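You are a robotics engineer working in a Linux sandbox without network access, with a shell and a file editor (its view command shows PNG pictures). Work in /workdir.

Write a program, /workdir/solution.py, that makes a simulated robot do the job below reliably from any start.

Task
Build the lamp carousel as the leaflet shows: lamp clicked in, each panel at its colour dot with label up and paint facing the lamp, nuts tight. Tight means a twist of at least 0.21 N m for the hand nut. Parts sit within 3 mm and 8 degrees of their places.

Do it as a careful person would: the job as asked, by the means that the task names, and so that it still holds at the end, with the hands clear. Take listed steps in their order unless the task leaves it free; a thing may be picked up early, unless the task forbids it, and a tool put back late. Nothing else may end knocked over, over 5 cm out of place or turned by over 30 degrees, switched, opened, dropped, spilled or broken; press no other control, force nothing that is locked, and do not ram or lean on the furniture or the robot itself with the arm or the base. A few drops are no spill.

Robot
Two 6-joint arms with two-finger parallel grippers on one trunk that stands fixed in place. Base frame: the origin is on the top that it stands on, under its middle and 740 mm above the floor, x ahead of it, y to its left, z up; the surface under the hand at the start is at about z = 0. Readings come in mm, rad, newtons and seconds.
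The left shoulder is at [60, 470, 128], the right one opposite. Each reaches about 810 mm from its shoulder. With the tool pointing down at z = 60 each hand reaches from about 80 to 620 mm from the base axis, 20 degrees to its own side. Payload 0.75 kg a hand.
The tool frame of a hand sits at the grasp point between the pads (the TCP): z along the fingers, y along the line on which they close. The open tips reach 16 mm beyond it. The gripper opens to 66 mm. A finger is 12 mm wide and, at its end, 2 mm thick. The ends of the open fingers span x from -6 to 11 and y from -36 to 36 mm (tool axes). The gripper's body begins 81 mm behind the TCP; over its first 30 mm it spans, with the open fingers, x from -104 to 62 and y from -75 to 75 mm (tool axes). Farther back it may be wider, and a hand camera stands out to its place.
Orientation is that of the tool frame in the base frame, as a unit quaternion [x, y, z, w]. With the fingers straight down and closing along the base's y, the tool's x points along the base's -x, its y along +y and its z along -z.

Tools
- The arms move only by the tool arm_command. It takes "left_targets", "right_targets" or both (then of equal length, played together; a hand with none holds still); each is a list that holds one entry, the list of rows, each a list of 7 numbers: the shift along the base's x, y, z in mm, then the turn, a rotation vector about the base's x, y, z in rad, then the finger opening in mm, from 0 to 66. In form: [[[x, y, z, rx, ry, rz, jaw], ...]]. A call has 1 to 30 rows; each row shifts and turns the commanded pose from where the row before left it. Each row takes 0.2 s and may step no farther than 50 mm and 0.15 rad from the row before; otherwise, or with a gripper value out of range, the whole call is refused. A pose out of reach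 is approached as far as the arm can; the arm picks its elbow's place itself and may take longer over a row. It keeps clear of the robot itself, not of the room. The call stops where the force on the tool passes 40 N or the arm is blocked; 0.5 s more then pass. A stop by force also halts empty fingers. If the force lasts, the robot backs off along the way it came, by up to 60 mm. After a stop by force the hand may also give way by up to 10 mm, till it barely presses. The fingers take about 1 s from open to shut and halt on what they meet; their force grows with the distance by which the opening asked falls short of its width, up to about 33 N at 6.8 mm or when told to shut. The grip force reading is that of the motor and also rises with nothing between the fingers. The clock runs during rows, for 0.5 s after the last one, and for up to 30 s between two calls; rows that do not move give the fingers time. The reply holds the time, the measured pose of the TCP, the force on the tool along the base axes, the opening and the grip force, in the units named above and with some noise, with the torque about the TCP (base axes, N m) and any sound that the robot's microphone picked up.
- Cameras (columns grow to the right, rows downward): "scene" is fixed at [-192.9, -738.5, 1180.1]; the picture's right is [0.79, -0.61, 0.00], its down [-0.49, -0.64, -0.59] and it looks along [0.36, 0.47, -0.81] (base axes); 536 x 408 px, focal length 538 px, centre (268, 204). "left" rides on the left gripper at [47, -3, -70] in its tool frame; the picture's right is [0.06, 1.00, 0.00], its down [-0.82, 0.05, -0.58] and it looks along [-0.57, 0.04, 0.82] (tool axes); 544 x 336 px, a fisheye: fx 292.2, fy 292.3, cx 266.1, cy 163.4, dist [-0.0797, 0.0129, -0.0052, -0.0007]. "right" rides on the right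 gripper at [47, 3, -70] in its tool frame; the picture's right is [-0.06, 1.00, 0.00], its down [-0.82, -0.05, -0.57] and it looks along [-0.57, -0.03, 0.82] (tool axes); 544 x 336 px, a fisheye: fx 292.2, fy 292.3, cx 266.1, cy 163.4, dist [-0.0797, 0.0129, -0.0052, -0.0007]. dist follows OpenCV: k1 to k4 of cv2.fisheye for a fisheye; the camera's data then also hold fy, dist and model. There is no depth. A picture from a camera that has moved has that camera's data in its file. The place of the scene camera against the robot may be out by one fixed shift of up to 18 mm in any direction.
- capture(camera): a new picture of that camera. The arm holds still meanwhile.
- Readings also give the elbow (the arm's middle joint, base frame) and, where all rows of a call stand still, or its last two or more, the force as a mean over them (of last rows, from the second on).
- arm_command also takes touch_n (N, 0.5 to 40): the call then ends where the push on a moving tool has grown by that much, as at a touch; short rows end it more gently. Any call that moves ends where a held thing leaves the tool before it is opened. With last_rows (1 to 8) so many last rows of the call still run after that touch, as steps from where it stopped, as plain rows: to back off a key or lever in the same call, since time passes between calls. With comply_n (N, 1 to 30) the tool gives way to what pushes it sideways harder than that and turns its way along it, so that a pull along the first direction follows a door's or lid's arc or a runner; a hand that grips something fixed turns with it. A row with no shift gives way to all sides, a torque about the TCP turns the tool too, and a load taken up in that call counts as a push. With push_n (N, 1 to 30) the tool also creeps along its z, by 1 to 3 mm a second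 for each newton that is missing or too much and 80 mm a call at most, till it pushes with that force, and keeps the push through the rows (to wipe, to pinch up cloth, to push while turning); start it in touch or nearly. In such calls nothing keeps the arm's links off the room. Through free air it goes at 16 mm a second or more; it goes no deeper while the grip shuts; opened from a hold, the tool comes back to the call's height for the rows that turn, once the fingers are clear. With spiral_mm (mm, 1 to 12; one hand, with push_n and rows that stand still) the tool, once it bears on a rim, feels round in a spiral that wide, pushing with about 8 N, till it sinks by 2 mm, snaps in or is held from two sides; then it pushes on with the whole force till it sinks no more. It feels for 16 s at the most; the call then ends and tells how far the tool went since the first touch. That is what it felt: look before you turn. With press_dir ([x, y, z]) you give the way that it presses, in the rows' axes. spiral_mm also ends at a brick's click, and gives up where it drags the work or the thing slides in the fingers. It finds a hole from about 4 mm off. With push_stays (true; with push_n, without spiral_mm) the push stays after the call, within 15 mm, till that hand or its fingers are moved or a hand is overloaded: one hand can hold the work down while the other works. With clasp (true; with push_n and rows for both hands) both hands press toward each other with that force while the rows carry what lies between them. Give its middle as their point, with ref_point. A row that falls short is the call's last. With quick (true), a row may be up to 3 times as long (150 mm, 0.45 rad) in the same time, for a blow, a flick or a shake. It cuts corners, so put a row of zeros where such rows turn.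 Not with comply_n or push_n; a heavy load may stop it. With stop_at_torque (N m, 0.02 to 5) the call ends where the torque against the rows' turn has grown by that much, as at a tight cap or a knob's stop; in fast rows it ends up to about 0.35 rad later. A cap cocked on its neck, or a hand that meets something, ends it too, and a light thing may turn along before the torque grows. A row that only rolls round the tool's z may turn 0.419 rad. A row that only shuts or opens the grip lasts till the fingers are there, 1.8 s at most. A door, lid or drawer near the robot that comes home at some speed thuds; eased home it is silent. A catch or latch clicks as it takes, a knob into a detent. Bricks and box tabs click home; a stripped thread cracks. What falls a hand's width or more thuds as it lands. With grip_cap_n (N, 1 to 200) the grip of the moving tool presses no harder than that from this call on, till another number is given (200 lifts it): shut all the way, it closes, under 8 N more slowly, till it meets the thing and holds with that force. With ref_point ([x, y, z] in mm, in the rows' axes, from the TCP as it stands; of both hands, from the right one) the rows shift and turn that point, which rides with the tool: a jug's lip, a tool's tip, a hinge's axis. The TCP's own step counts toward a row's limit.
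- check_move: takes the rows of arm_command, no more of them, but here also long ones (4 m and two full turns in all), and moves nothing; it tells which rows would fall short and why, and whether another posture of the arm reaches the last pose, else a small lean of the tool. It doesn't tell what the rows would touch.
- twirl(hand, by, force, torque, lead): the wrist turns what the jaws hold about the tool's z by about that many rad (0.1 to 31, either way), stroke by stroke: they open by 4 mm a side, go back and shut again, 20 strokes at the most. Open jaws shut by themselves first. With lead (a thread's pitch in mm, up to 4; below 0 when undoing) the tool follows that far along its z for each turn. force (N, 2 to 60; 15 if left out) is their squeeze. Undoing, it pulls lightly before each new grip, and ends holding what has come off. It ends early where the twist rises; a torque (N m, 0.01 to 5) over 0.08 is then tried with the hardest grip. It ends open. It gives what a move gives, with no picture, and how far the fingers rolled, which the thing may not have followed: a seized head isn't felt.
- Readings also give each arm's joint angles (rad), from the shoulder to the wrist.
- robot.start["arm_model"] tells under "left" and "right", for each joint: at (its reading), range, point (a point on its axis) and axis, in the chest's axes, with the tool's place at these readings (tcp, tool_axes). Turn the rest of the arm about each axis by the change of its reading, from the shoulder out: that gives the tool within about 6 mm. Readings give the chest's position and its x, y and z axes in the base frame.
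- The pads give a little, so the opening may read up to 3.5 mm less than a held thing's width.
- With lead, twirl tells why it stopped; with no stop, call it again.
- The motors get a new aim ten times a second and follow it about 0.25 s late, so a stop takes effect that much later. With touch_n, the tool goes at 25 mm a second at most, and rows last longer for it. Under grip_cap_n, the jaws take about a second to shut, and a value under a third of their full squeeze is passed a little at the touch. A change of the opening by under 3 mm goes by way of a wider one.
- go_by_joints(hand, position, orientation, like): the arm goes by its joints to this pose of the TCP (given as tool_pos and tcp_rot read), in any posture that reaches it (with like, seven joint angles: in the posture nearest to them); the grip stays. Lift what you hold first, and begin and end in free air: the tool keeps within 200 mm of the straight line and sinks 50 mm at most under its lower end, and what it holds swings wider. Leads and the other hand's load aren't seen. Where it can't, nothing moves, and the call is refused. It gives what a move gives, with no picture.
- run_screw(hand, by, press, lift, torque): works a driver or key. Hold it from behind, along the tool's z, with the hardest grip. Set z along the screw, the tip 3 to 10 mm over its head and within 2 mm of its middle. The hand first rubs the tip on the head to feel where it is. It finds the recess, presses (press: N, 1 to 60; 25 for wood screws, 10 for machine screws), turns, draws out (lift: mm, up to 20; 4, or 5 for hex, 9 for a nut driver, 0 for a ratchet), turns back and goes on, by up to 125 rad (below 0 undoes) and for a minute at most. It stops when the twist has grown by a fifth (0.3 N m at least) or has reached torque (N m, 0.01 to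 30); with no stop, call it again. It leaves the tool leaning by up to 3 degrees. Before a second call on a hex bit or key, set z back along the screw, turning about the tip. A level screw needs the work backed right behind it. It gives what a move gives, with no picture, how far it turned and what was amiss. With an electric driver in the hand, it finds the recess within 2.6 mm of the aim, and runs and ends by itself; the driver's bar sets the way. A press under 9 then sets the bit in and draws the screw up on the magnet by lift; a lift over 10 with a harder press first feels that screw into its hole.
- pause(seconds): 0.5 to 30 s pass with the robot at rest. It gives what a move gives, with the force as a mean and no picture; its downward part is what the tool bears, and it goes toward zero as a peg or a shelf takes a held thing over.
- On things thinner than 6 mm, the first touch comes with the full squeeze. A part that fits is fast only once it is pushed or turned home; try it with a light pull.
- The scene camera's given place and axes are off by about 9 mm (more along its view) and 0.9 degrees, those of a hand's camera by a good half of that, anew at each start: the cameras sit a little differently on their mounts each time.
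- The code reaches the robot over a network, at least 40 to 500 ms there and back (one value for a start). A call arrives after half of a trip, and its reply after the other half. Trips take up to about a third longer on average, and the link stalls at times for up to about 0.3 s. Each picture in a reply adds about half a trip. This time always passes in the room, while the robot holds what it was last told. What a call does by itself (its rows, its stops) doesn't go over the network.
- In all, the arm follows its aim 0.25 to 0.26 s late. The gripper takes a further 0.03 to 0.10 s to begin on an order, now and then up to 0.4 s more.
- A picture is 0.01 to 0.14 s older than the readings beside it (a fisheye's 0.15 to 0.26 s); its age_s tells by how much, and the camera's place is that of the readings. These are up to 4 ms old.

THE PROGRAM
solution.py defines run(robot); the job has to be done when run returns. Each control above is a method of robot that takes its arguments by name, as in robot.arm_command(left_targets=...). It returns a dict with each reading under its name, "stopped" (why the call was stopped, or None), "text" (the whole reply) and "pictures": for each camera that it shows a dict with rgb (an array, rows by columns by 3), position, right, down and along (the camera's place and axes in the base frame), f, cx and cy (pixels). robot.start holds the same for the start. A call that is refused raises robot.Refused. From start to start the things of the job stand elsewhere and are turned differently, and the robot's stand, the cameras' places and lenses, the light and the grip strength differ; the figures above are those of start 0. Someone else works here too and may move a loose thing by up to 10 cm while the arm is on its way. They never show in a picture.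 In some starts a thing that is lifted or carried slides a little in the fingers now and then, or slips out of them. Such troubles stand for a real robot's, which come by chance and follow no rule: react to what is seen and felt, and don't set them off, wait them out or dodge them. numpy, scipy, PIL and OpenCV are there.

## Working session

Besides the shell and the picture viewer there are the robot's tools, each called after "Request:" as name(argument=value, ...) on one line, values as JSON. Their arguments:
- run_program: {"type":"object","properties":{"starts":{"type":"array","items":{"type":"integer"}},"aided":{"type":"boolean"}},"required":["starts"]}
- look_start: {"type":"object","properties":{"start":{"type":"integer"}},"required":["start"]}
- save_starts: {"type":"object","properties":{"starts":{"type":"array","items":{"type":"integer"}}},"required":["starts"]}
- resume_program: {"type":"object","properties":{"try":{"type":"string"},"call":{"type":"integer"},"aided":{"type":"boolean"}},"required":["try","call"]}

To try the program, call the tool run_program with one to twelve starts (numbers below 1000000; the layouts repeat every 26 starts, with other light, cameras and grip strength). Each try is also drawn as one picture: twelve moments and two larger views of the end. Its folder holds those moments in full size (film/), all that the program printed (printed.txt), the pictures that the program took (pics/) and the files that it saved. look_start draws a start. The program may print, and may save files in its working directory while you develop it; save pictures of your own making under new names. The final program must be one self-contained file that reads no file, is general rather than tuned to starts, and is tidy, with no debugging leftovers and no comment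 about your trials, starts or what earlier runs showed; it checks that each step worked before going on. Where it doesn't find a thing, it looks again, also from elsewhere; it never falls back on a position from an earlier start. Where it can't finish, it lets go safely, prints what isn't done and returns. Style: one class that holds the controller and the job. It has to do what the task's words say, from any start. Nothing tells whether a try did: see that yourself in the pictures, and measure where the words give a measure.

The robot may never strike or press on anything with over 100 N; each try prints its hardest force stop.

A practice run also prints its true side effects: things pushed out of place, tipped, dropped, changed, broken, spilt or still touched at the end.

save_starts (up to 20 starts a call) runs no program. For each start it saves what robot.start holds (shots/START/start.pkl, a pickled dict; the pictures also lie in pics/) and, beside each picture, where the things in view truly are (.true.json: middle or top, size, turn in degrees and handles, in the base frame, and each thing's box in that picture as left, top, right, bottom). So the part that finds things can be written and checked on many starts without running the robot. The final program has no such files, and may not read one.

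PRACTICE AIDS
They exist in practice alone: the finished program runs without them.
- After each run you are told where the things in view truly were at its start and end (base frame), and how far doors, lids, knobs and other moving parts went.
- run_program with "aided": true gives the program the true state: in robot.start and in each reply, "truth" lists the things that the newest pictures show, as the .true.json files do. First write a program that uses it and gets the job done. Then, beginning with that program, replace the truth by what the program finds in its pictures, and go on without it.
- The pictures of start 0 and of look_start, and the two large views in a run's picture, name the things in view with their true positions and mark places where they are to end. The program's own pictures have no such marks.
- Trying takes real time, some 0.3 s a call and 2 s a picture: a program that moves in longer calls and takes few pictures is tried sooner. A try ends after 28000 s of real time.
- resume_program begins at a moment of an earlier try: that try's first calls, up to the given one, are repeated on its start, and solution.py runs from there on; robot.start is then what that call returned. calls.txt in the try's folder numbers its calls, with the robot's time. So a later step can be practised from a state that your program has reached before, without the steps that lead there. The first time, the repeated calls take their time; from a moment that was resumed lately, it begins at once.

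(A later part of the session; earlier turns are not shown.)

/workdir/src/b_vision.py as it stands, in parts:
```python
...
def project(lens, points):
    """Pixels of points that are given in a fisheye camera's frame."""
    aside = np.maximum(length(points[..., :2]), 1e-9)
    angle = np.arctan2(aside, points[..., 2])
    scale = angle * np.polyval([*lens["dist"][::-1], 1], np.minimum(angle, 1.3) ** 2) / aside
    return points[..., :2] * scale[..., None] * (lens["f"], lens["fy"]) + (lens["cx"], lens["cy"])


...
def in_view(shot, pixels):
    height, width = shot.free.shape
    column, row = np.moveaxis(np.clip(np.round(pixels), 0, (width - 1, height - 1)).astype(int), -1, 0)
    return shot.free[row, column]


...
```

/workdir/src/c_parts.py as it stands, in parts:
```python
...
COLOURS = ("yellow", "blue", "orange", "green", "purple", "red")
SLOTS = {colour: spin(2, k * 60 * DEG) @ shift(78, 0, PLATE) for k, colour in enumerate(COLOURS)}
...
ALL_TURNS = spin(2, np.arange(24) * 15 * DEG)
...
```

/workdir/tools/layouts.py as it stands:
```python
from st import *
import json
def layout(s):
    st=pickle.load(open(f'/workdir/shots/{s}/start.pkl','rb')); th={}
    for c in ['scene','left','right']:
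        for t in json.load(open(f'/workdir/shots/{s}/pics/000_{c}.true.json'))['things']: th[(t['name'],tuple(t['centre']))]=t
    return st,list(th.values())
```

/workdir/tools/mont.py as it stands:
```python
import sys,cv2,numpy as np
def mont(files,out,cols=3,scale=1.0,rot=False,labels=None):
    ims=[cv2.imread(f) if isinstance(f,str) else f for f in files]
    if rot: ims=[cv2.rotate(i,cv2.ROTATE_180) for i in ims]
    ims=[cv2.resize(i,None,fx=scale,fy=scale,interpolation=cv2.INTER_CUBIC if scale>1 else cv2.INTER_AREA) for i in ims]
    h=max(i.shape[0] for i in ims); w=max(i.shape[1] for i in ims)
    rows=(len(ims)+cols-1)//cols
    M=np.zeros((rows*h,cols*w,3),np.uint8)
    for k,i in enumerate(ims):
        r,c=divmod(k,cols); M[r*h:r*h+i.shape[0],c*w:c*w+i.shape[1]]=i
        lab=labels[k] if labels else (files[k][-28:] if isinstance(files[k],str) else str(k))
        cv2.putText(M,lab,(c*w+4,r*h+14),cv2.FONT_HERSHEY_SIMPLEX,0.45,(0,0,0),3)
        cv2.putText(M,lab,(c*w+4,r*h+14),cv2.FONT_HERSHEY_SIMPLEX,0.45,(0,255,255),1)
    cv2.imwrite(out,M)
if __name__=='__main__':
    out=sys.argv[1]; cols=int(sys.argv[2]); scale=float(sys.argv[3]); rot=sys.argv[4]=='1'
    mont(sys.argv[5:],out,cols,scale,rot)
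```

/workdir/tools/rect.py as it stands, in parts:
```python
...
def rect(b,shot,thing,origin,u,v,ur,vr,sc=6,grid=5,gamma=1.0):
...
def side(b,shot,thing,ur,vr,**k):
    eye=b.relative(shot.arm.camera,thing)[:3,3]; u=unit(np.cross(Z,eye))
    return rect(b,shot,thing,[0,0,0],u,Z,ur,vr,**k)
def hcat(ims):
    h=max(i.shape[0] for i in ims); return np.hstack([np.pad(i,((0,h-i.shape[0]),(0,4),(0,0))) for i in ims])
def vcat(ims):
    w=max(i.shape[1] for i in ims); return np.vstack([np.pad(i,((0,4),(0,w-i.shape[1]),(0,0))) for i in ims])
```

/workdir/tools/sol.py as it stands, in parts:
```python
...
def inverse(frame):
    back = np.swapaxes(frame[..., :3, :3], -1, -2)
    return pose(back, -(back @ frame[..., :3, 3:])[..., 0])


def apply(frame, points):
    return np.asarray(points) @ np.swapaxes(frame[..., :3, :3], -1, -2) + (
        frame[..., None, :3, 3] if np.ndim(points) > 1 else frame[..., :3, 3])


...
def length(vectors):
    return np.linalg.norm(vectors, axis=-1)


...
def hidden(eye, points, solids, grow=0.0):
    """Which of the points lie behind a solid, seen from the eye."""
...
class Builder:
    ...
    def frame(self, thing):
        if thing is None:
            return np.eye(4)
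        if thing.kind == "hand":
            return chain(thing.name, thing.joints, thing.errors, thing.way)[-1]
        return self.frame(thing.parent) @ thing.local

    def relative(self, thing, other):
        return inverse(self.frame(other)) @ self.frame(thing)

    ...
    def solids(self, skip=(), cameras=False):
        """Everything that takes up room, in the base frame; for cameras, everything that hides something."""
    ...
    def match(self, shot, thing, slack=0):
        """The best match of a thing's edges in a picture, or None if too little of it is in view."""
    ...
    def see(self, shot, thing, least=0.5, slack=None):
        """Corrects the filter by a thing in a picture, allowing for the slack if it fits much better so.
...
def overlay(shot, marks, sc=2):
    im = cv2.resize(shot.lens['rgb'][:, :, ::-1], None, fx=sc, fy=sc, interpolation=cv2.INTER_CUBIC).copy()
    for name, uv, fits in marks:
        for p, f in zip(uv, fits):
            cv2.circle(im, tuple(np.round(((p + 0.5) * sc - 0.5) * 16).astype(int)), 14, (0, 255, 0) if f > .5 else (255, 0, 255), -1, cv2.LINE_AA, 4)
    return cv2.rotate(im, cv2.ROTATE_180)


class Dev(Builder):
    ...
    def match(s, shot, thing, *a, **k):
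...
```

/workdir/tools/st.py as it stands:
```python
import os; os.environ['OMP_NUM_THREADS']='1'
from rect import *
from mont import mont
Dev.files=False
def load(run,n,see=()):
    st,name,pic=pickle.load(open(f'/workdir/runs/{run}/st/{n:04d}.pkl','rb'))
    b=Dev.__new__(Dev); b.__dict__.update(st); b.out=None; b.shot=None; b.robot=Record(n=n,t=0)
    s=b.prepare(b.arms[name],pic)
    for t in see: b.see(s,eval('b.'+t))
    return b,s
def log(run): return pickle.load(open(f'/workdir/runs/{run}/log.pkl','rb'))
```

View /workdir/start0/pics/000_scene.png

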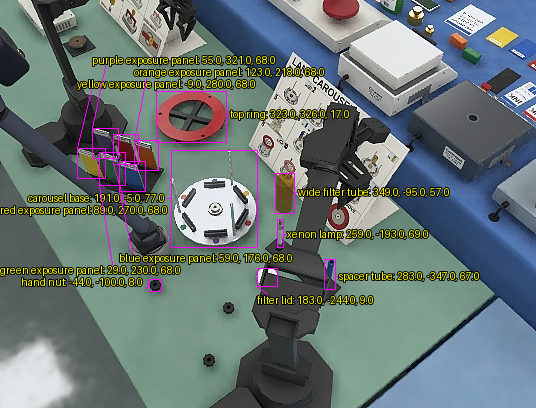

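```bash
cd /workdir/tools; cat > /workdir/tmp/a.py <<'E'
import sys; sys.path.insert(0,'/workdir/tools')
from st import *
import glob
run=sys.argv[1]
fs=sorted(glob.glob(f'/workdir/runs/{run}/st/*.pkl'))[:9]
ims=[];lab=[]
for f in fs:
    st,name,pic=pickle.load(open(f,'rb')); ims.append(pic['rgb'][:,:,::-1].copy()); lab.append(f[-8:-4]+name)
mont(ims,'/workdir/tmp/m.png',3,1.0,True,lab)
E
python3 /workdir/tmp/a.py 017_start1; cat /workdir/shots/1/pics/000_scene.true.json | head -c 3000
```

```text
{"time_s": 0.0, "things": [{"name": "carousel base", "centre": [290.0, -11.0, 77.0], "size": [216.0, 216.0, 153.0], "yaw": -91.0, "tilt": 0, "foot_top_z": [0.0, 153.0], "box": [186, 181, 247, 254]}, {"name": "red exposure panel", "centre": [229.0, 256.0, 68.0], "size": [50.0, 3.0, 120.0], "yaw": -129.0, "tilt": 2, "foot_top_z": [8.0, 128.0], "box": [159, 167, 168, 196]}, {"name": "yellow exposure panel", "centre": [208.0, 352.0, 68.0], "size": [50.0, 3.0, 120.0], "yaw": -129.0, "tilt": 2, "foot_top_z": [8.0, 128.0], "box": [144, 158, 154, 190]}, {"name": "blue exposure panel", "centre": [131.0, 255.0, 68.0], "size": [50.0, 3.0, 120.0], "yaw": -129.0, "tilt": 2, "foot_top_z": [8.0, 128.0], "box": [131, 174, 142, 208]}, {"name": "orange exposure panel", "centre": [190.0, 207.0, 68.0], "size": [50.0, 3.0, 120.0], "yaw": -129.0, "tilt": 2, "foot_top_z": [8.0, 128.0], "box": [153, 176, 162, 207]}, {"name": "green exposure panel", "centre": [173.0, 301.0, 68.0], "size": [50.0, 3.0, 120.0], "yaw": -129.0, "tilt": 2, "foot_top_z": [8.0, 128.0], "box": [140, 166, 148, 199]}, {"name": "purple exposure panel", "centre": [268.0, 304.0, 68.0], "size": [50.0, 3.0, 120.0], "yaw": -129.0, "tilt": 2, "foot_top_z": [8.0, 128.0], "box": [165, 159, 174, 190]}, {"name": "narrow filter tube", "centre":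 [263.0, -201.0, 57.0], "size": [30.0, 30.0, 114.0], "yaw": -64.0, "tilt": 0, "foot_top_z": [0.0, 114.0], "box": [225, 235, 237, 273]}, {"name": "wide filter tube", "centre": [251.0, -349.0, 57.0], "size": [47.0, 47.0, 114.0], "yaw": -101.0, "tilt": 0, "foot_top_z": [0.0, 114.0], "box": [241, 262, 260, 306]}, {"name": "filter lid", "centre": [487.0, -387.0, 9.0], "size": [50.0, 50.0, 17.0], "yaw": -151.0, "tilt": 0, "foot_top_z": [0.0, 17.0], "box": [322, 270, 339, 285]}, {"name": "spacer tube", "centre": [351.0, -251.0, 67.0], "size": [14.0, 14.0, 122.0], "yaw": -88.0, "tilt": 0, "foot_top_z": [6.0, 128.0], "box": [263, 232, 268, 269]}, {"name": "spacer tube", "centre": [353.0, -303.0, 67.0], "size": [14.0, 14.0, 122.0], "yaw": -88.0, "tilt": 0, "foot_top_z": [6.0, 128.0], "box": [272, 242, 278, 279]}, {"name": "spacer tube", "centre": [355.0, -355.0, 67.0], "size": [14.0, 14.0, 122.0], "yaw": -88.0, "tilt": 0, "foot_top_z": [6.0, 128.0], "box": [282, 251, 288, 289]}, {"name": "top ring", "centre": [465.0, 264.0, 17.0], "size": [208.0, 208.0, 6.0], "yaw": -90.0, "tilt": 0, "foot_top_z": [14.0, 20.0], "box": [207, 166, 254, 195]}, {"name": "xenon lamp", "centre": [350.0, -199.0, 69.0], "size": [14.0, 14.0, 126.0], "yaw": -88.0, "tilt": 0, "foot_top_z": [6.0, 132.0], "box": [254, 224, 259, 256]}, {"name": "hand nut", "centre": [80.0, -122.0, 8.0], "size": [28.0, 28.0, 16.0], "yaw": -7.0, "tilt": 0, "foot_top_z": [0.0, 16.0], "box": [158, 267, 168, 276]}]}
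```

View /workdir/tmp/m.png

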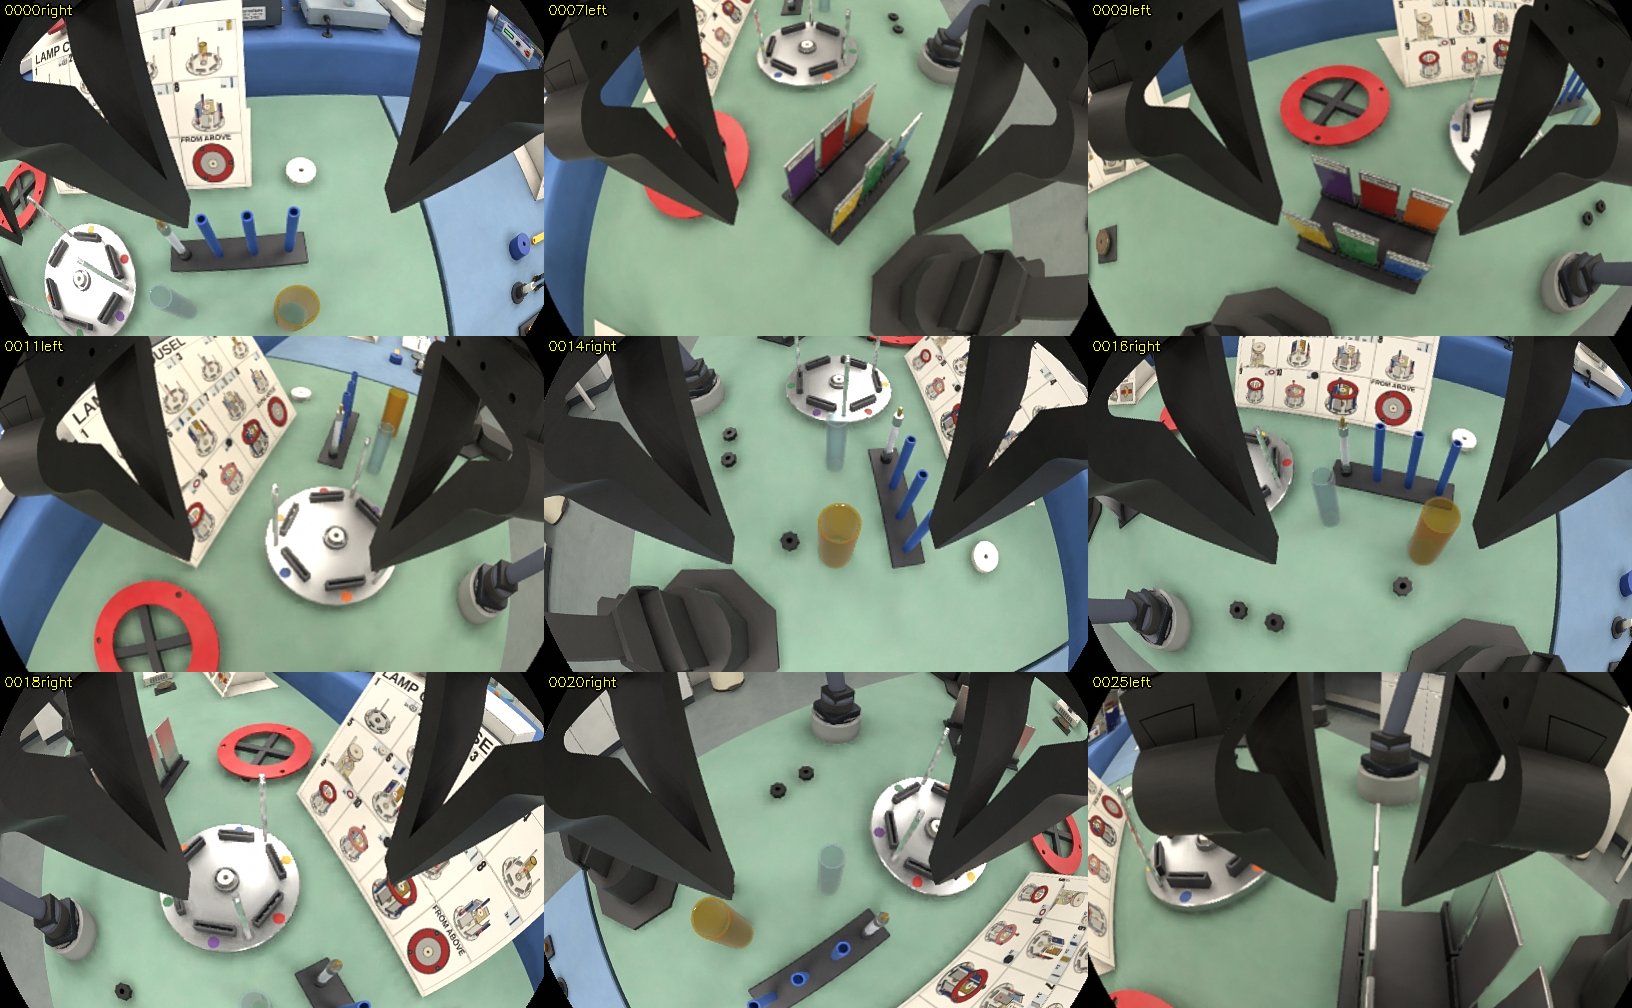

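```bash
cd /workdir/runs; for d in 017_*; do echo $d $(tail -1 $d/dev.txt | cut -c1-150); grep -c . $d/calls.txt; ls $d/st | wc -l; done; grep -h "===" 017_start18/dev.txt 017_start10/dev.txt | cut -c1-140; cat ../tmp/feas.py | head -50
```

```text
017_start1
103
28
017_start10
220
61
017_start11
186
50
017_start18
220
60
017_start19
206
52
017_start2
235
63
017_start23
34
11
017_start5
175
46
[21 50s cpu7] ===  red panel left merit 0.5157196447431103 lean 16.000000207866513 relay
[73 131s cpu16] ===  red panel right merit 0.93533490563739 lean 8.00000041168717 final
[114 189s cpu22] ===  yellow panel left merit 0.8514945966173942 lean 16.000000207866513 final
[156 260s cpu28] ===  blue panel left merit 0.9784993055804468 lean 0.002562345120281331 final
[207 338s cpu36] ===  purple panel left merit 0.6729568493626817 lean 24.000000140867037 final
[21 51s cpu7] ===  red panel left merit 0.5391589966424362 lean 16.000000207866513 relay
[62 118s cpu14] ===  red panel right merit 0.8988030204824217 lean 16.000000207866513 final
[102 186s cpu20] ===  yellow panel left merit 0.9118957667201648 lean 16.000000207866513 final
[152 264s cpu27] ===  blue panel left merit 0.9918496120286071 lean 0.002562345120281331 final
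[202 338s cpu40] ===  green panel left merit 0.4237970697604861 lean 20.00000016752164 final
import sys; sys.path.insert(0,'tools')
from layouts import *
Dev.quiet=True
def lean(g): return round(np.arcsin(-g[2,0])/DEG)
for s in range(int(sys.argv[1]),26,2):
    st,tr=layout(s); b=Dev(Record(start=st))
    try: b.from_truth(tr)
    except KeyError as e: print(s,'missing',e); continue
    t0=time.time(); out=[]
    def do(thing,seat,stops=()):
        o=thing.name[:3]+':'
        for k in range(3):
            m=b.plan(thing,seat,stops); g=HOLDS[thing.kind]; o+=f"{m.arm.name[0].upper()}{round(np.arccos(-m.grip[2,2]+-1e-9)/DEG)}({m.merit:.2f})"
            thing.parent,thing.local,thing.rise=m.seat.parent,m.seat.local,m.seat.gates[0]
            if m.seat is seat: break
        out.append(o)
    B=b.base
    do(b.lamp,seat_on(B,shift(0,0,16),14)); do(b.narrow,seat_on(B,shift(0,0,16),126)); do(b.wide,seat_on(B,shift(0,0,16),126)); do(b.lid,seat_on(B,shift(0,0,123),19))
    free={c:seat_on(B,SLOTS[c],16) for c in COLOURS}
    for step in (('blue','yellow','red'),('orange','green','purple')):
        for c in sorted(step,key=lambda c:b.plan(b.panels[c],free[c]).merit): seat=free.pop(c); do(b.panels[c],seat,list(free.values()))
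    rods=sorted([seat_on(B,r@shift(0,0,16),137) for r in RODS],key=lambda r:b.plan(b.spacers[0],r).merit)
    for k in range(3): do(b.spacers[k],rods[k],rods[k+1:])
    do(b.ring,seat_on(B,shift(0,0,138),15))
    for r in RODS:
        n=b.add('nut',shift(150,-200,0),np.ones(6)); n.rise=0
        do(n,seat_on(B,r@shift(0,0,146),7,lean=6*DEG),[seat_on(B,s_@shift(7,0,128),0) for s_ in SLOTS.values()])
    print(s,f'{time.time()-t0:.0f}s',' '.join(out),flush=True)
```

```bash
cd /workdir/tools; cat > /workdir/tmp/a.py <<'E'
import sys; sys.path.insert(0,'/workdir/tools')
from st import *
import glob
Dev.quiet=True
ims=[]
for run in ['017_start1','017_start2','017_start5','017_start11','017_start19','017_start23','017_start10','017_start18']:
    best=None
    for f in sorted(glob.glob(f'/workdir/runs/{run}/st/*.pkl'))[1:4]:
        b,s=load(run,int(f[-8:-4]),['base'])
        m=b.match(s,b.ring)
        if m is not None and (best is None or m.fits.sum()>best[0]): best=(m.fits.sum(),b,s)
    _,b,s=best; b.see(s,b.ring)
    ims.append(rect(b,s,b.ring,[0,0,0],X,Y,(-125,125),(-125,125),sc=1.6,grid=25,gamma=0.7))
cv2.imwrite('/workdir/tmp/m.png',vcat([hcat(ims[:4]),hcat(ims[4:])]))
E
python3 /workdir/tmp/a.py; grep -n "nut\|ring" /workdir/runs/017_start{5,11,19,23}/dev.txt | grep -v " sees\|no view" | cut -c1-220
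```

```text
/workdir/runs/017_start5/dev.txt:237:[158 274s cpu28] ===  ring left merit 0.8727535869238985 lean 0.002562345120281331 final
/workdir/runs/017_start5/dev.txt:258:    carry(b, b.ring, seat_on(B, shift(0, 0, 138), 15))
/workdir/runs/017_start11/dev.txt:206:[139 242s cpu23] ===  ring left merit 0.8690183133845971 lean 0.002562345120281331 final
/workdir/runs/017_start11/dev.txt:265:[180 306s cpu30] TRUE ring [([215.0, 34.0, 141.0], -90.0, 0)] est [215.2  35.6 138.2]
/workdir/runs/017_start11/dev.txt:266:[180 306s cpu30] CHECKPOINT ring180
/workdir/runs/017_start11/dev.txt:267:[180 306s cpu30] nuts 1
/workdir/runs/017_start11/dev.txt:268:[180 306s cpu31] ===  nut right merit 0.39218488311582494 lean 0.002562345120281331 final
/workdir/runs/017_start11/dev.txt:290:RuntimeError: the nut isn't where it was
/workdir/runs/017_start19/dev.txt:234:[161 288s cpu27] ===  ring left merit 0.8743753401040593 lean 0.002562345120281331 final
/workdir/runs/017_start19/dev.txt:284:[197 358s cpu38] TRUE ring [([268.0, -12.0, 141.0], -94.0, 0)] est [268.4 -11.4 137.7]
/workdir/runs/017_start19/dev.txt:285:[197 358s cpu38] CHECKPOINT ring197
/workdir/runs/017_start19/dev.txt:286:[197 358s cpu38] nuts 1
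/workdir/runs/017_start19/dev.txt:287:[197 358s cpu39] ===  nut right merit 0.3721706077345173 lean 0.002562345120281331 final
/workdir/runs/017_start19/dev.txt:312:RuntimeError: the nut isn't where it was
```

View /workdir/tmp/m.png

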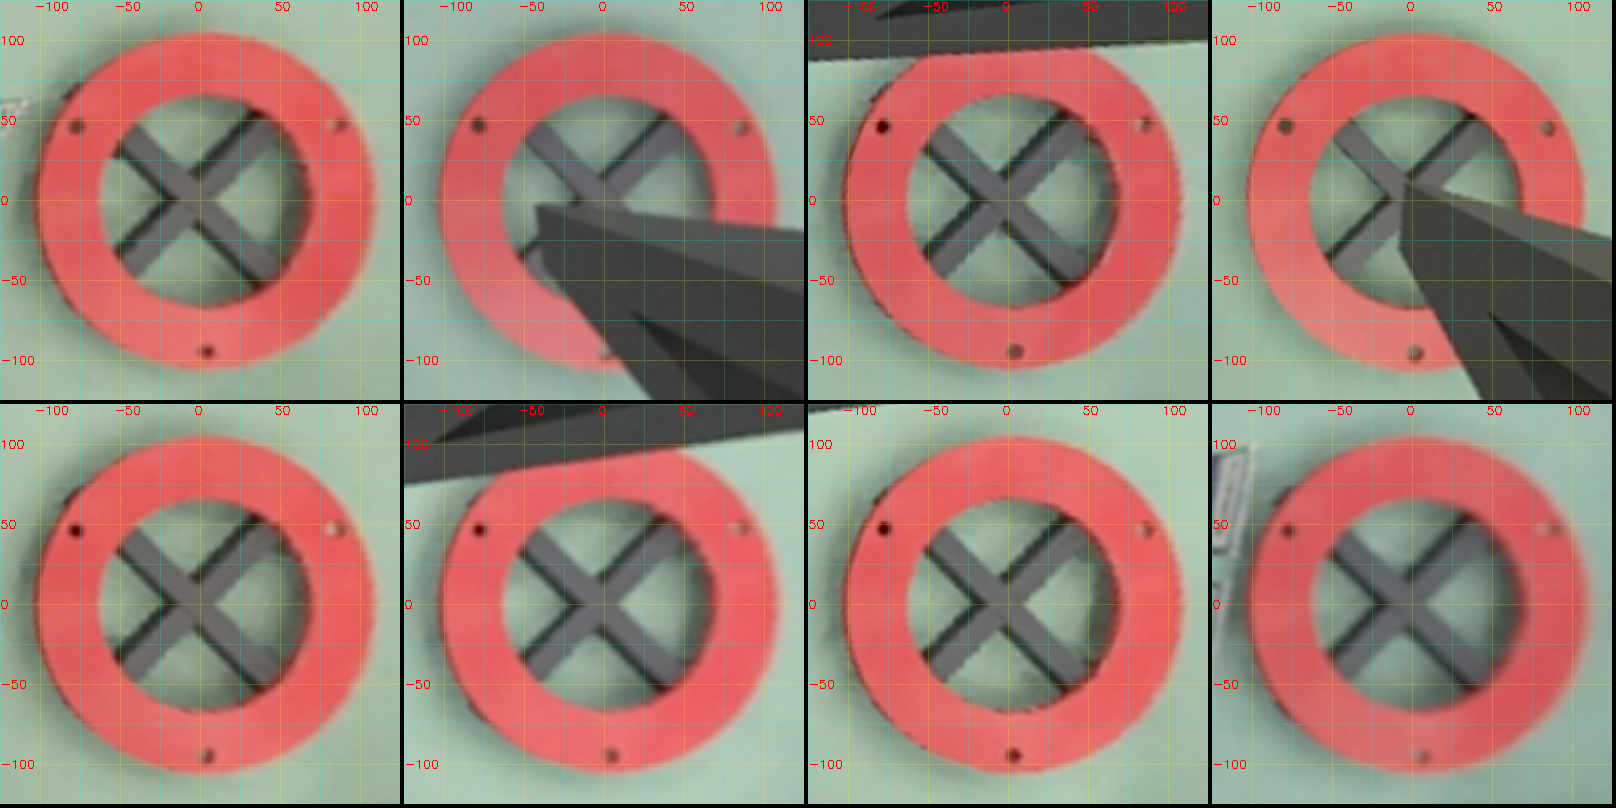

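```bash
cd /workdir/tools; sed -n 268,290p ../runs/017_start11/dev.txt | cut -c1-200; cat > /workdir/tmp/a.py <<'E'
import sys; sys.path.insert(0,'/workdir/tools')
from st import *
import glob
Dev.quiet=True
ims=[];raw=[]
for run in ['017_start11','017_start19']:
    for f in sorted(glob.glob(f'/workdir/runs/{run}/st/*.pkl'))[-2:]:
        b,s=load(run,int(f[-8:-4]))
        if s.arm.name!='right': continue
        n=b.nuts[0]; b.see(s,n,0.3)
        print(run,f[-8:],b.relative(s.arm.camera,n)[:3,3])
        ims.append(rect(b,s,n,[0,0,16],X,Y,(-24,24),(-24,24),sc=8,grid=5,gamma=0.5))
        ims.append(side(b,s,n,(-24,24),(-24,36),sc=8,grid=5,gamma=0.5))
        raw.append(overlay(s,s.marks,1))
cv2.imwrite('/workdir/tmp/m.png',vcat([hcat(ims[:4]),hcat(ims[4:]) if ims[4:] else hcat(raw),hcat(raw[:3])]))
E
python3 /workdir/tmp/a.py
```

```text
[180 306s cpu31] ===  nut right merit 0.39218488311582494 lean 0.002562345120281331 final
[181 313s cpu32] travel l [250. 370. 290.] q [-0.46 -0.46  1.8  -0.03  1.84  0.02] miss [ 3.5 -2.2 -1.7] [-0.1 -0.7  0.3] 
[182 314s cpu32] jaw r 44.0 -> 44.2 0.1
[183 318s cpu32] travel r [ 167. -171.   65.] q [ 1.23  0.01  2.13  0.03  0.96 -0.8 ] miss [-3.3 -3.2 -2.8] [ 0.5 -0.3  0.1] 
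[184 318s cpu32]   r sees nut n48 sh0.54 sur4.7 [ 2.8 -0.1 -1.5] [-0.   0.  -0.1] sg [2.5 2.5 0.9] [0.2 0.2 0.3]
[185 320s cpu32] slide r [-3.8 -4.6 -4.4] miss [0.3 0.6 0.1]
[186 320s cpu33]   r sees nut n48 sh0.49 sur2.2 [ 0.2 -0.2 -0.6] [ 0. -0. -0.] sg [0.3 0.3 0.5] [0.2 0.2 0.3]
[186 320s cpu33] Traceback (most recent call last):
  File "solution.py", line 1337, in run
    carry(b, n, seat, [seat_on(B, s_ @ shift(7, 0, 128), 0) for s_ in SLOTS.values()])
    ~~~~~^^^^^^^^^^^^^^^^^^^^^^^^^^^^^^^^^^^^^^^^^^^^^^^^^^^^^^^^^^^^^^^^^^^^^^^^^^^^^
  File "solution.py", line 1290, in carry
    b.take(arm, thing, m.grip)
    ~~~~~~^^^^^^^^^^^^^^^^^^^^
  File "solution.py", line 1072, in take
    self.servo(arm, lambda: self.frame(thing) @ grip @ shift(0, 0, -45), PINCH, look, 1.5, 1.5 * DEG)
    ~~~~~~~~~~^^^^^^^^^^^^^^^^^^^^^^^^^^^^^^^^^^^^^^^^^^^^^^^^^^^^^^^^^^^^^^^^^^^^^^^^^^^^^^^^^^^^^^^
  File "solution.py", line 1050, in servo
    look()
    ~~~~^^
  File "solution.py", line 1070, in look
    raise RuntimeError(f"the {thing.name} isn't where it was")
RuntimeError: the nut isn't where it was
017_start11 0184.pkl [-23.37  40.36 141.68]
017_start11 0186.pkl [-20.63  43.79 139.23]
017_start19 0201.pkl [  3.35 -43.13 134.29]
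017_start19 0206.pkl [  8.81 -43.12 131.55]
```

View /workdir/tmp/m.png

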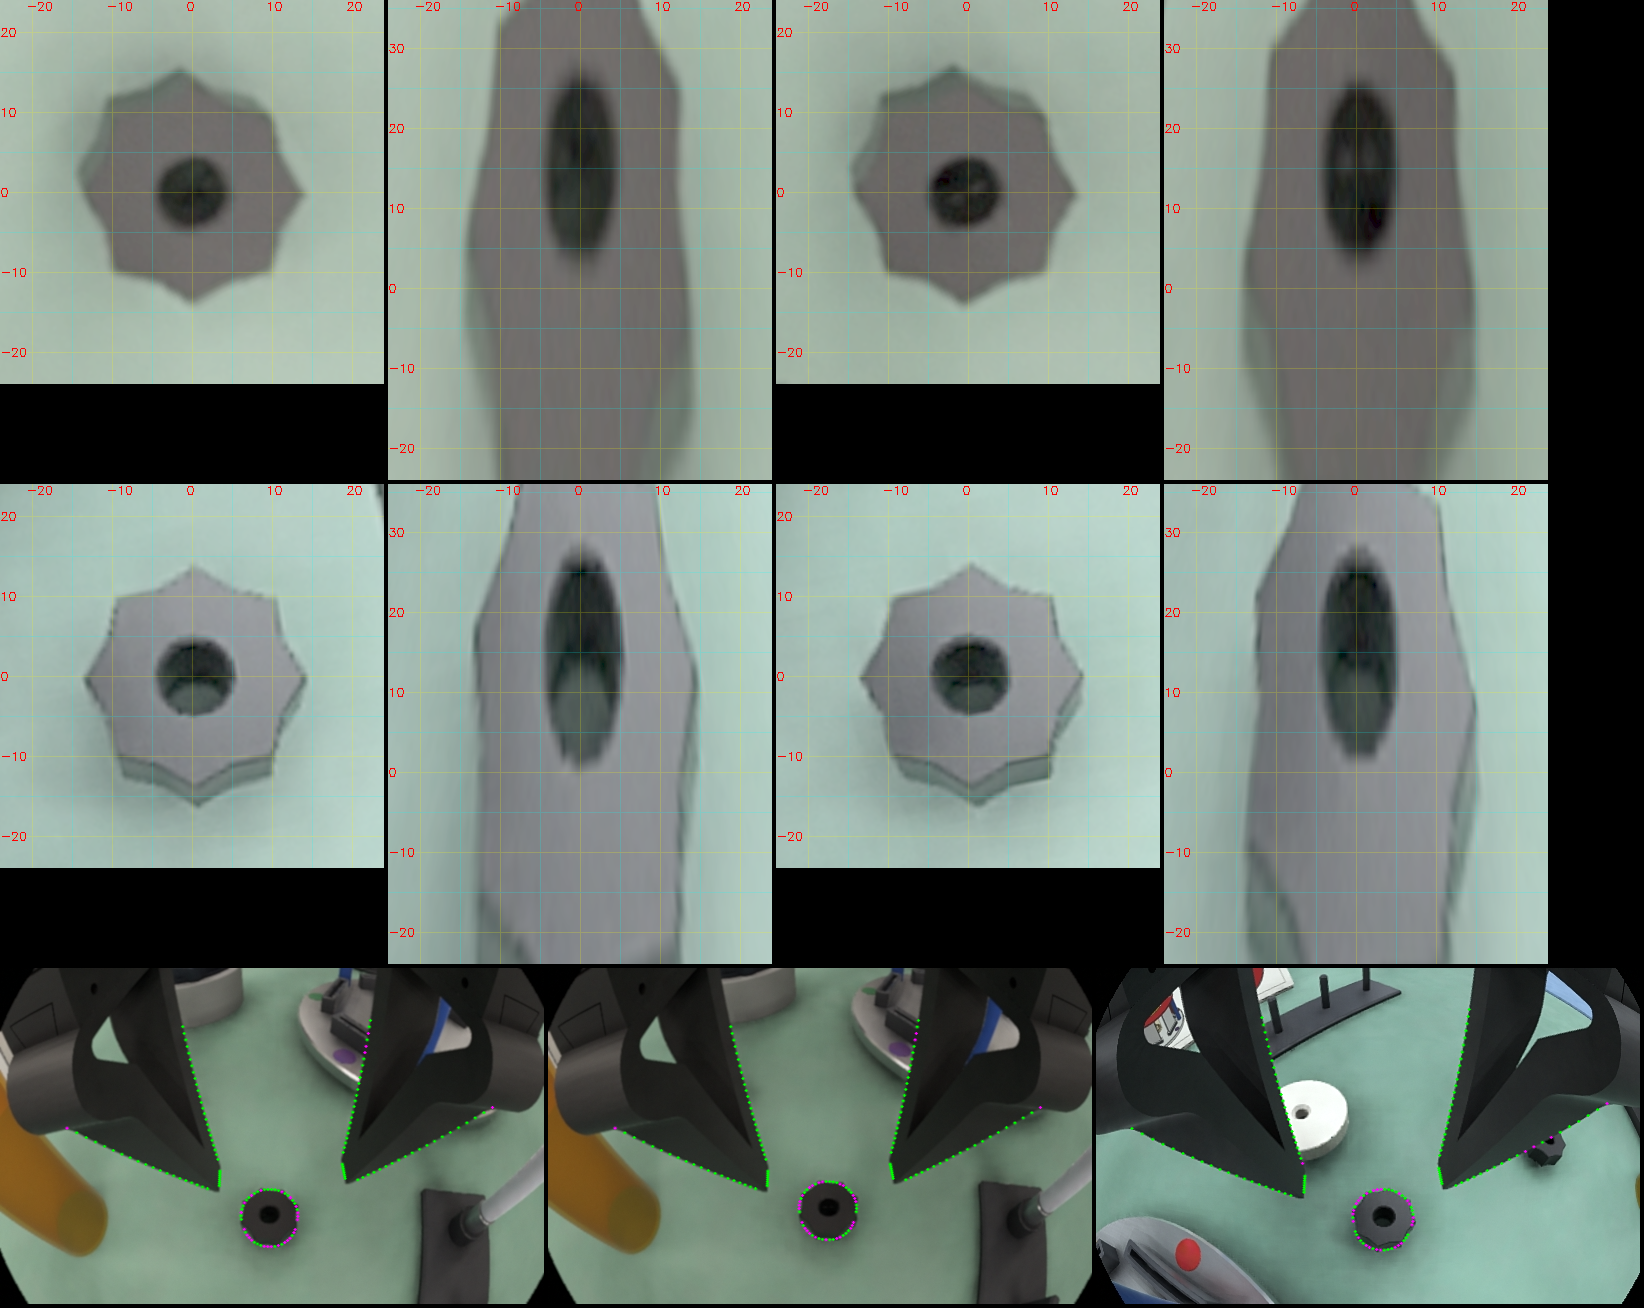

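```bash
cd /workdir/tools; cat > /workdir/tmp/a.py <<'E'
import sys; sys.path.insert(0,'/workdir/tools')
from st import *
import glob
Dev.quiet=True
ims=[]
for run in ['017_start1','017_start2','017_start5','017_start11']:
    fs=sorted(glob.glob(f'/workdir/runs/{run}/st/*.pkl'))
    for f in [fs[3],fs[5],fs[6]]:
        b,s=load(run,int(f[-8:-4]),['base'])
        ims.append(rect(b,s,None,[0,0,0],-Y,X,(-300,400),(300,800),sc=0.75,grid=50,gamma=1))
cv2.imwrite('/workdir/tmp/m.png',vcat([hcat(ims[k:k+3]) for k in range(0,12,3)]))
E
python3 /workdir/tmp/a.py
```

```text
(no output)
```

View /workdir/tmp/m.png

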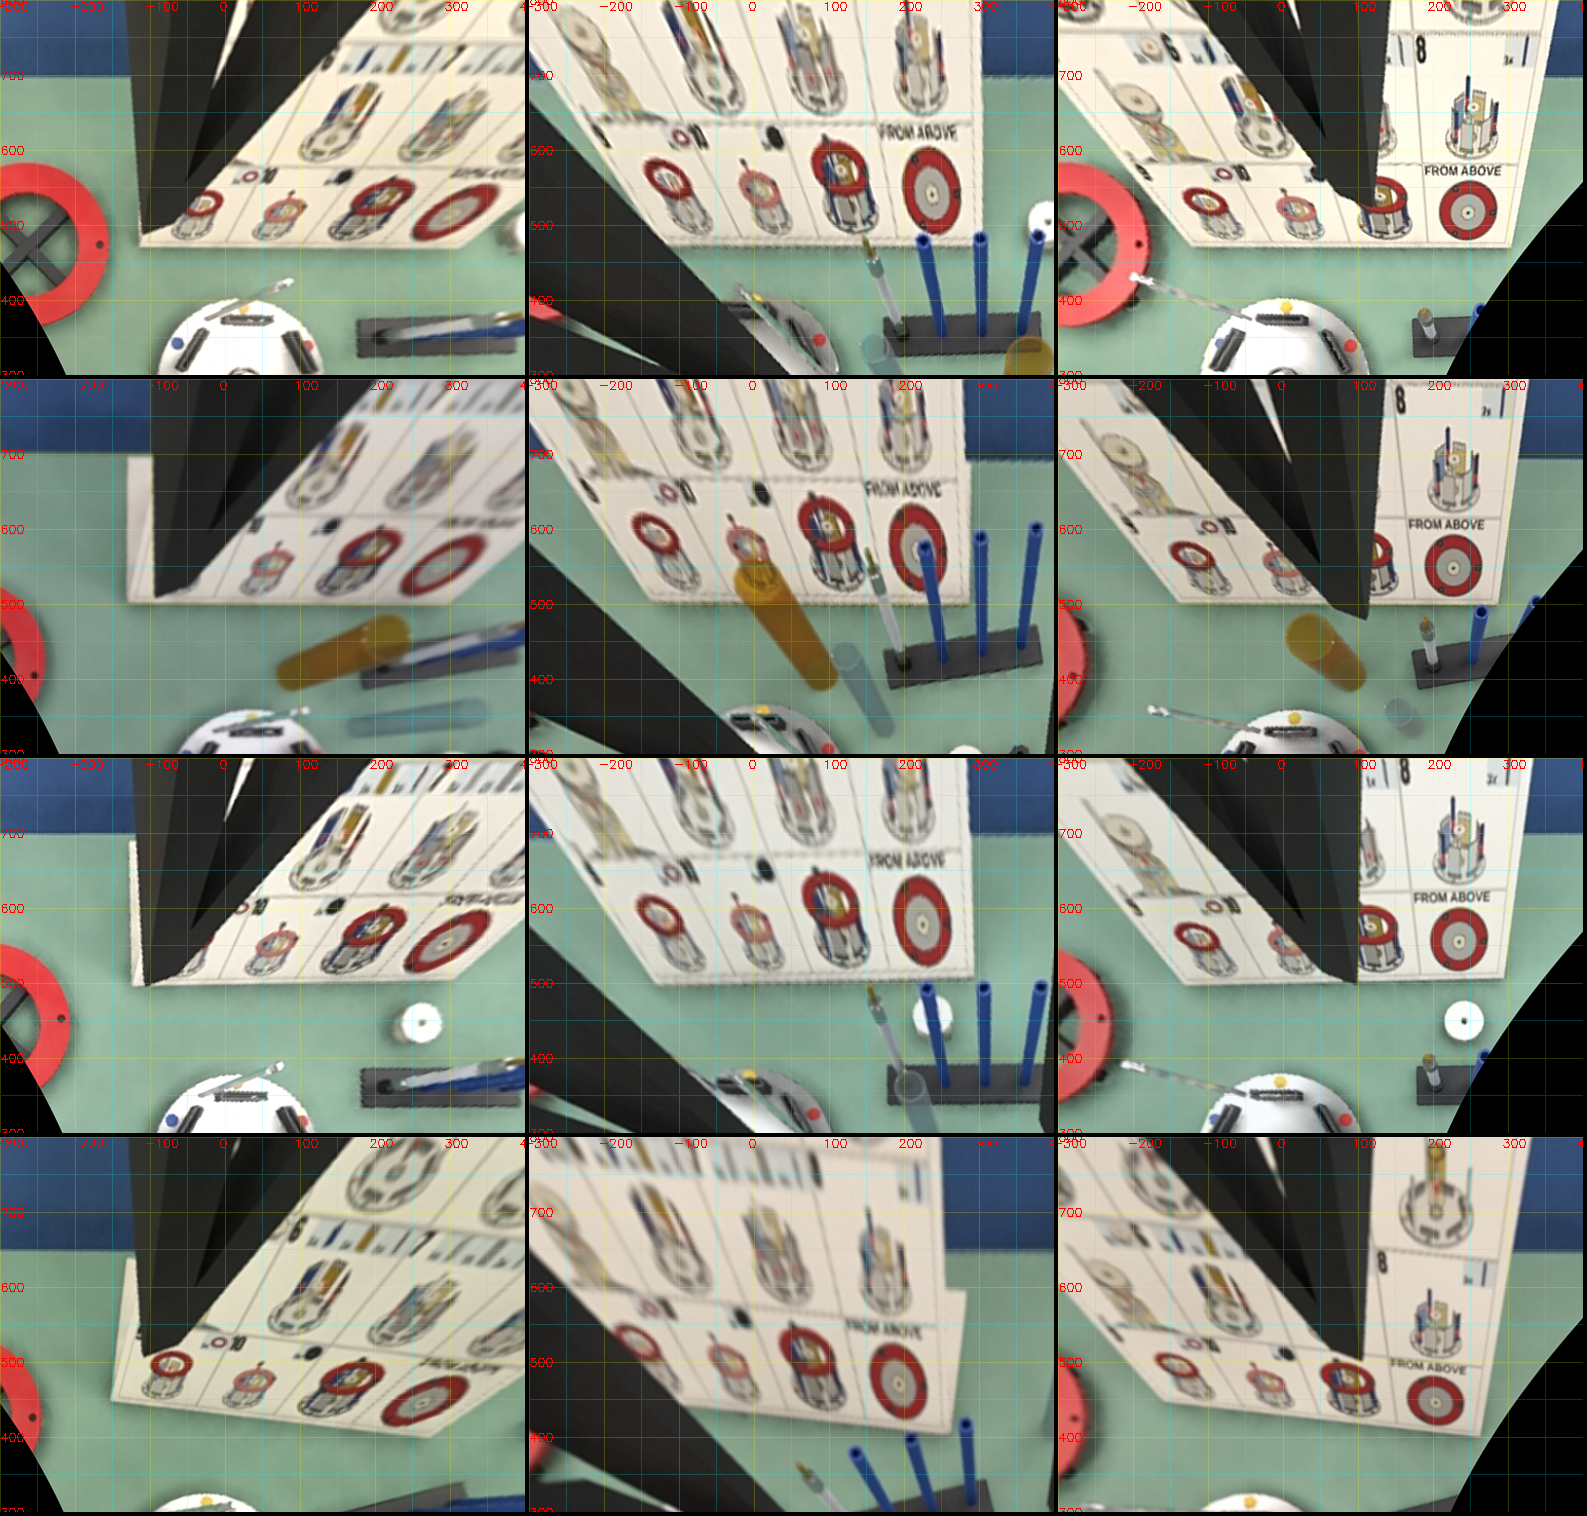

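```bash
cd /workdir/tools; cat > /workdir/tmp/a.py <<'E'
import sys; sys.path.insert(0,'/workdir/tools')
from st import *
from plot import *
import glob
Dev.quiet=True
S={}
def samp(b,s,th,P,key,tag):
    P=np.array(P,float); W=apply(b.frame(th),P); cam=b.frame(s.arm.camera)
    ok=~hidden(cam[:3,3],W,b.solids((th,s.arm),cameras=True),2)
    uv=project(s.lens,apply(inverse(cam),W)); ok&=in_view(s,uv)
    uv=uv[ok].round().astype(int)
    if len(uv): S.setdefault(key,[]).extend([(tag,*(c/s.mat)) for c in s.rgb[uv[:,1],uv[:,0]]])
for tag,run in enumerate(['017_start1','017_start2','017_start5','017_start11','017_start19','017_start23','017_start10','017_start18']):
    fs=sorted(glob.glob(f'/workdir/runs/{run}/st/*.pkl'))[1:8]
    for f in fs:
        b,s=load(run,int(f[-8:-4]),['base'])
        G=np.array(list(product(range(0,500,20),range(-500,450,20),[0.])))
        uv=project(s.lens,apply(inverse(b.frame(s.arm.camera)),G)); uv=uv[in_view(s,uv)].round().astype(int)
        c=s.rgb[uv[:,1],uv[:,0]]; c=c[c[:,1]>c[:,0]*1.05]; s.mat=np.median(c,0)
        if f==fs[1] or f==fs[4]: print(run,s.arm.name,s.mat.round())
        samp(b,s,None,G[::7],'mat',tag)
        for t in b.things:
            if t.kind in('panel','base'): continue
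            b.see(s,t)
        ax=lambda zs:[(0,0,z) for z in zs]
        samp(b,s,b.narrow,ax(range(10,110,15)),'narrow',tag); samp(b,s,b.wide,ax(range(10,110,15)),'wide',tag)
        for sp in b.spacers: samp(b,s,sp,ax(range(20,100,20)),'spacer',tag)
        samp(b,s,b.lid,[(12,0,17),(-12,0,17),(0,12,17),(0,-12,17)],'lid',tag)
        for n in b.nuts: samp(b,s,n,[(8,0,16),(-8,0,16),(0,8,16),(0,-8,16)],'nut',tag)
        samp(b,s,b.ring,apply(ALL_TURNS[::2],np.array([80,0,6.])),'ring',tag)
        samp(b,s,b.base,apply(ALL_TURNS[::2],np.array([45,0,16.])),'base',tag)
        samp(b,s,b.lamp_rack,[(x,y,6) for x in(-18,18) for y in range(-90,91,45)],'lrack',tag)
        samp(b,s,b.panel_rack,[(x,y,8) for x in(-15,15) for y in range(-80,81,40)],'prack',tag)
        for c in COLOURS:
            samp(b,s,b.base,[apply(SLOTS[c],np.array([18,0,0.]))],'dot '+c,tag)
            p=b.panels[c]; b.see(s,p); e=b.relative(s.arm.camera,p)[:3,3]
            if abs(e[0])>0.3*length(e): samp(b,s,p,[(np.sign(e[0])*1.5,y,z) for y in(-10,10) for z in (60,80)],('paint '+c if e[0]<0 else 'back'),tag)
pickle.dump(S,open('/workdir/tmp/cols.pk','wb'))
for k,v in S.items():
    v=np.array(v)[:,1:]; l=np.log(v+0.08); f=np.c_[l.mean(1)-np.log(1.08),l[:,0]-l[:,1],l[:,2]-l[:,1]]
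    print(f'{k:14s}',len(v),*(np.percentile(f[:,j],[10,50,90]).round(2) for j in range(3)))
E
python3 /workdir/tmp/a.py
```

```text
017_start1 left [134. 160. 134.]
017_start1 right [146. 176. 152.]
017_start2 left [119. 145. 131.]
017_start2 right [132. 159. 139.]
017_start5 left [129. 158. 139.]
017_start5 right [137. 171. 152.]
017_start11 left [113. 140. 116.]
017_start11 right [131. 158. 136.]
017_start19 left [135. 161. 134.]
017_start19 right [146. 190. 175.]
017_start23 left [146. 179. 158.]
017_start23 right [134. 165. 144.]
017_start10 left [144. 175. 148.]
017_start10 right [154. 189. 166.]
017_start18 left [126. 159. 141.]
017_start18 right [137. 175. 158.]
mat            4001 [-0.27  0.    0.06] [-0.02 -0.    0.06] [-0.01 -0.    0.02]
narrow         197 [-0.27 -0.2  -0.12] [-0.05 -0.02  0.04] [0.06 0.1  0.12]
nut            155 [-0.91 -0.83 -0.58] [0.11 0.17 0.18] [0.05 0.08 0.1 ]
ring           314 [-0.41 -0.27 -0.12] [0.92 1.13 1.33] [0.1  0.12 0.15]
base           409 [-0.01  0.21  0.46] [0.18 0.19 0.2 ] [0.09 0.11 0.12]
lrack          254 [-0.82 -0.71 -0.48] [0.15 0.17 0.18] [0.1  0.12 0.14]
prack          138 [-1.08 -0.89 -0.59] [0.15 0.17 0.19] [0.1  0.11 0.13]
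dot yellow     45 [-0.09  0.11  0.2 ] [0.15 0.29 0.34] [-0.57 -0.35 -0.01]
dot blue       40 [-0.67 -0.29 -0.17] [-0.04  0.02  0.15] [0.11 0.47 0.54]
dot orange     26 [-0.77 -0.24 -0.19] [0.18 0.77 0.8 ] [-0.43 -0.37  0.1 ]
dot green      38 [-0.39 -0.27 -0.08] [-0.3  -0.17 -0.01] [-0.2  -0.14 -0.03]
dot purple     33 [-0.74 -0.33 -0.28] [0.14 0.45 0.48] [0.12 0.56 0.61]
dot red        44 [-0.69 -0.43 -0.13] [0.16 0.81 1.14] [0.05 0.08 0.1 ]
paint orange   18 [-0.82 -0.76 -0.63] [0.78 0.85 0.87] [-0.68 -0.61 -0.44]
paint purple   24 [-1.02 -0.99 -0.88] [0.45 0.51 0.53] [0.63 0.68 0.71]
paint red      20 [-1.2  -1.17 -1.13] [1.27 1.29 1.35] [-0.01  0.    0.02]
wide           215 [-0.71 -0.65 -0.43] [0.21 0.41 0.5 ] [-0.79 -0.67 -0.25]
lid            105 [0.38 0.46 0.51] [0.18 0.2  0.24] [0.07 0.1  0.13]
spacer         269 [-0.87 -0.73 -0.49] [-0.3  -0.26 -0.15] [0.58 0.66 0.69]
back           21 [-0.88 -0.24 -0.18] [0.02 0.2  0.33] [0.01 0.02 0.11]
paint green    4 [-0.78 -0.78 -0.78] [-0.43 -0.42 -0.42] [-0.27 -0.26 -0.26]
```

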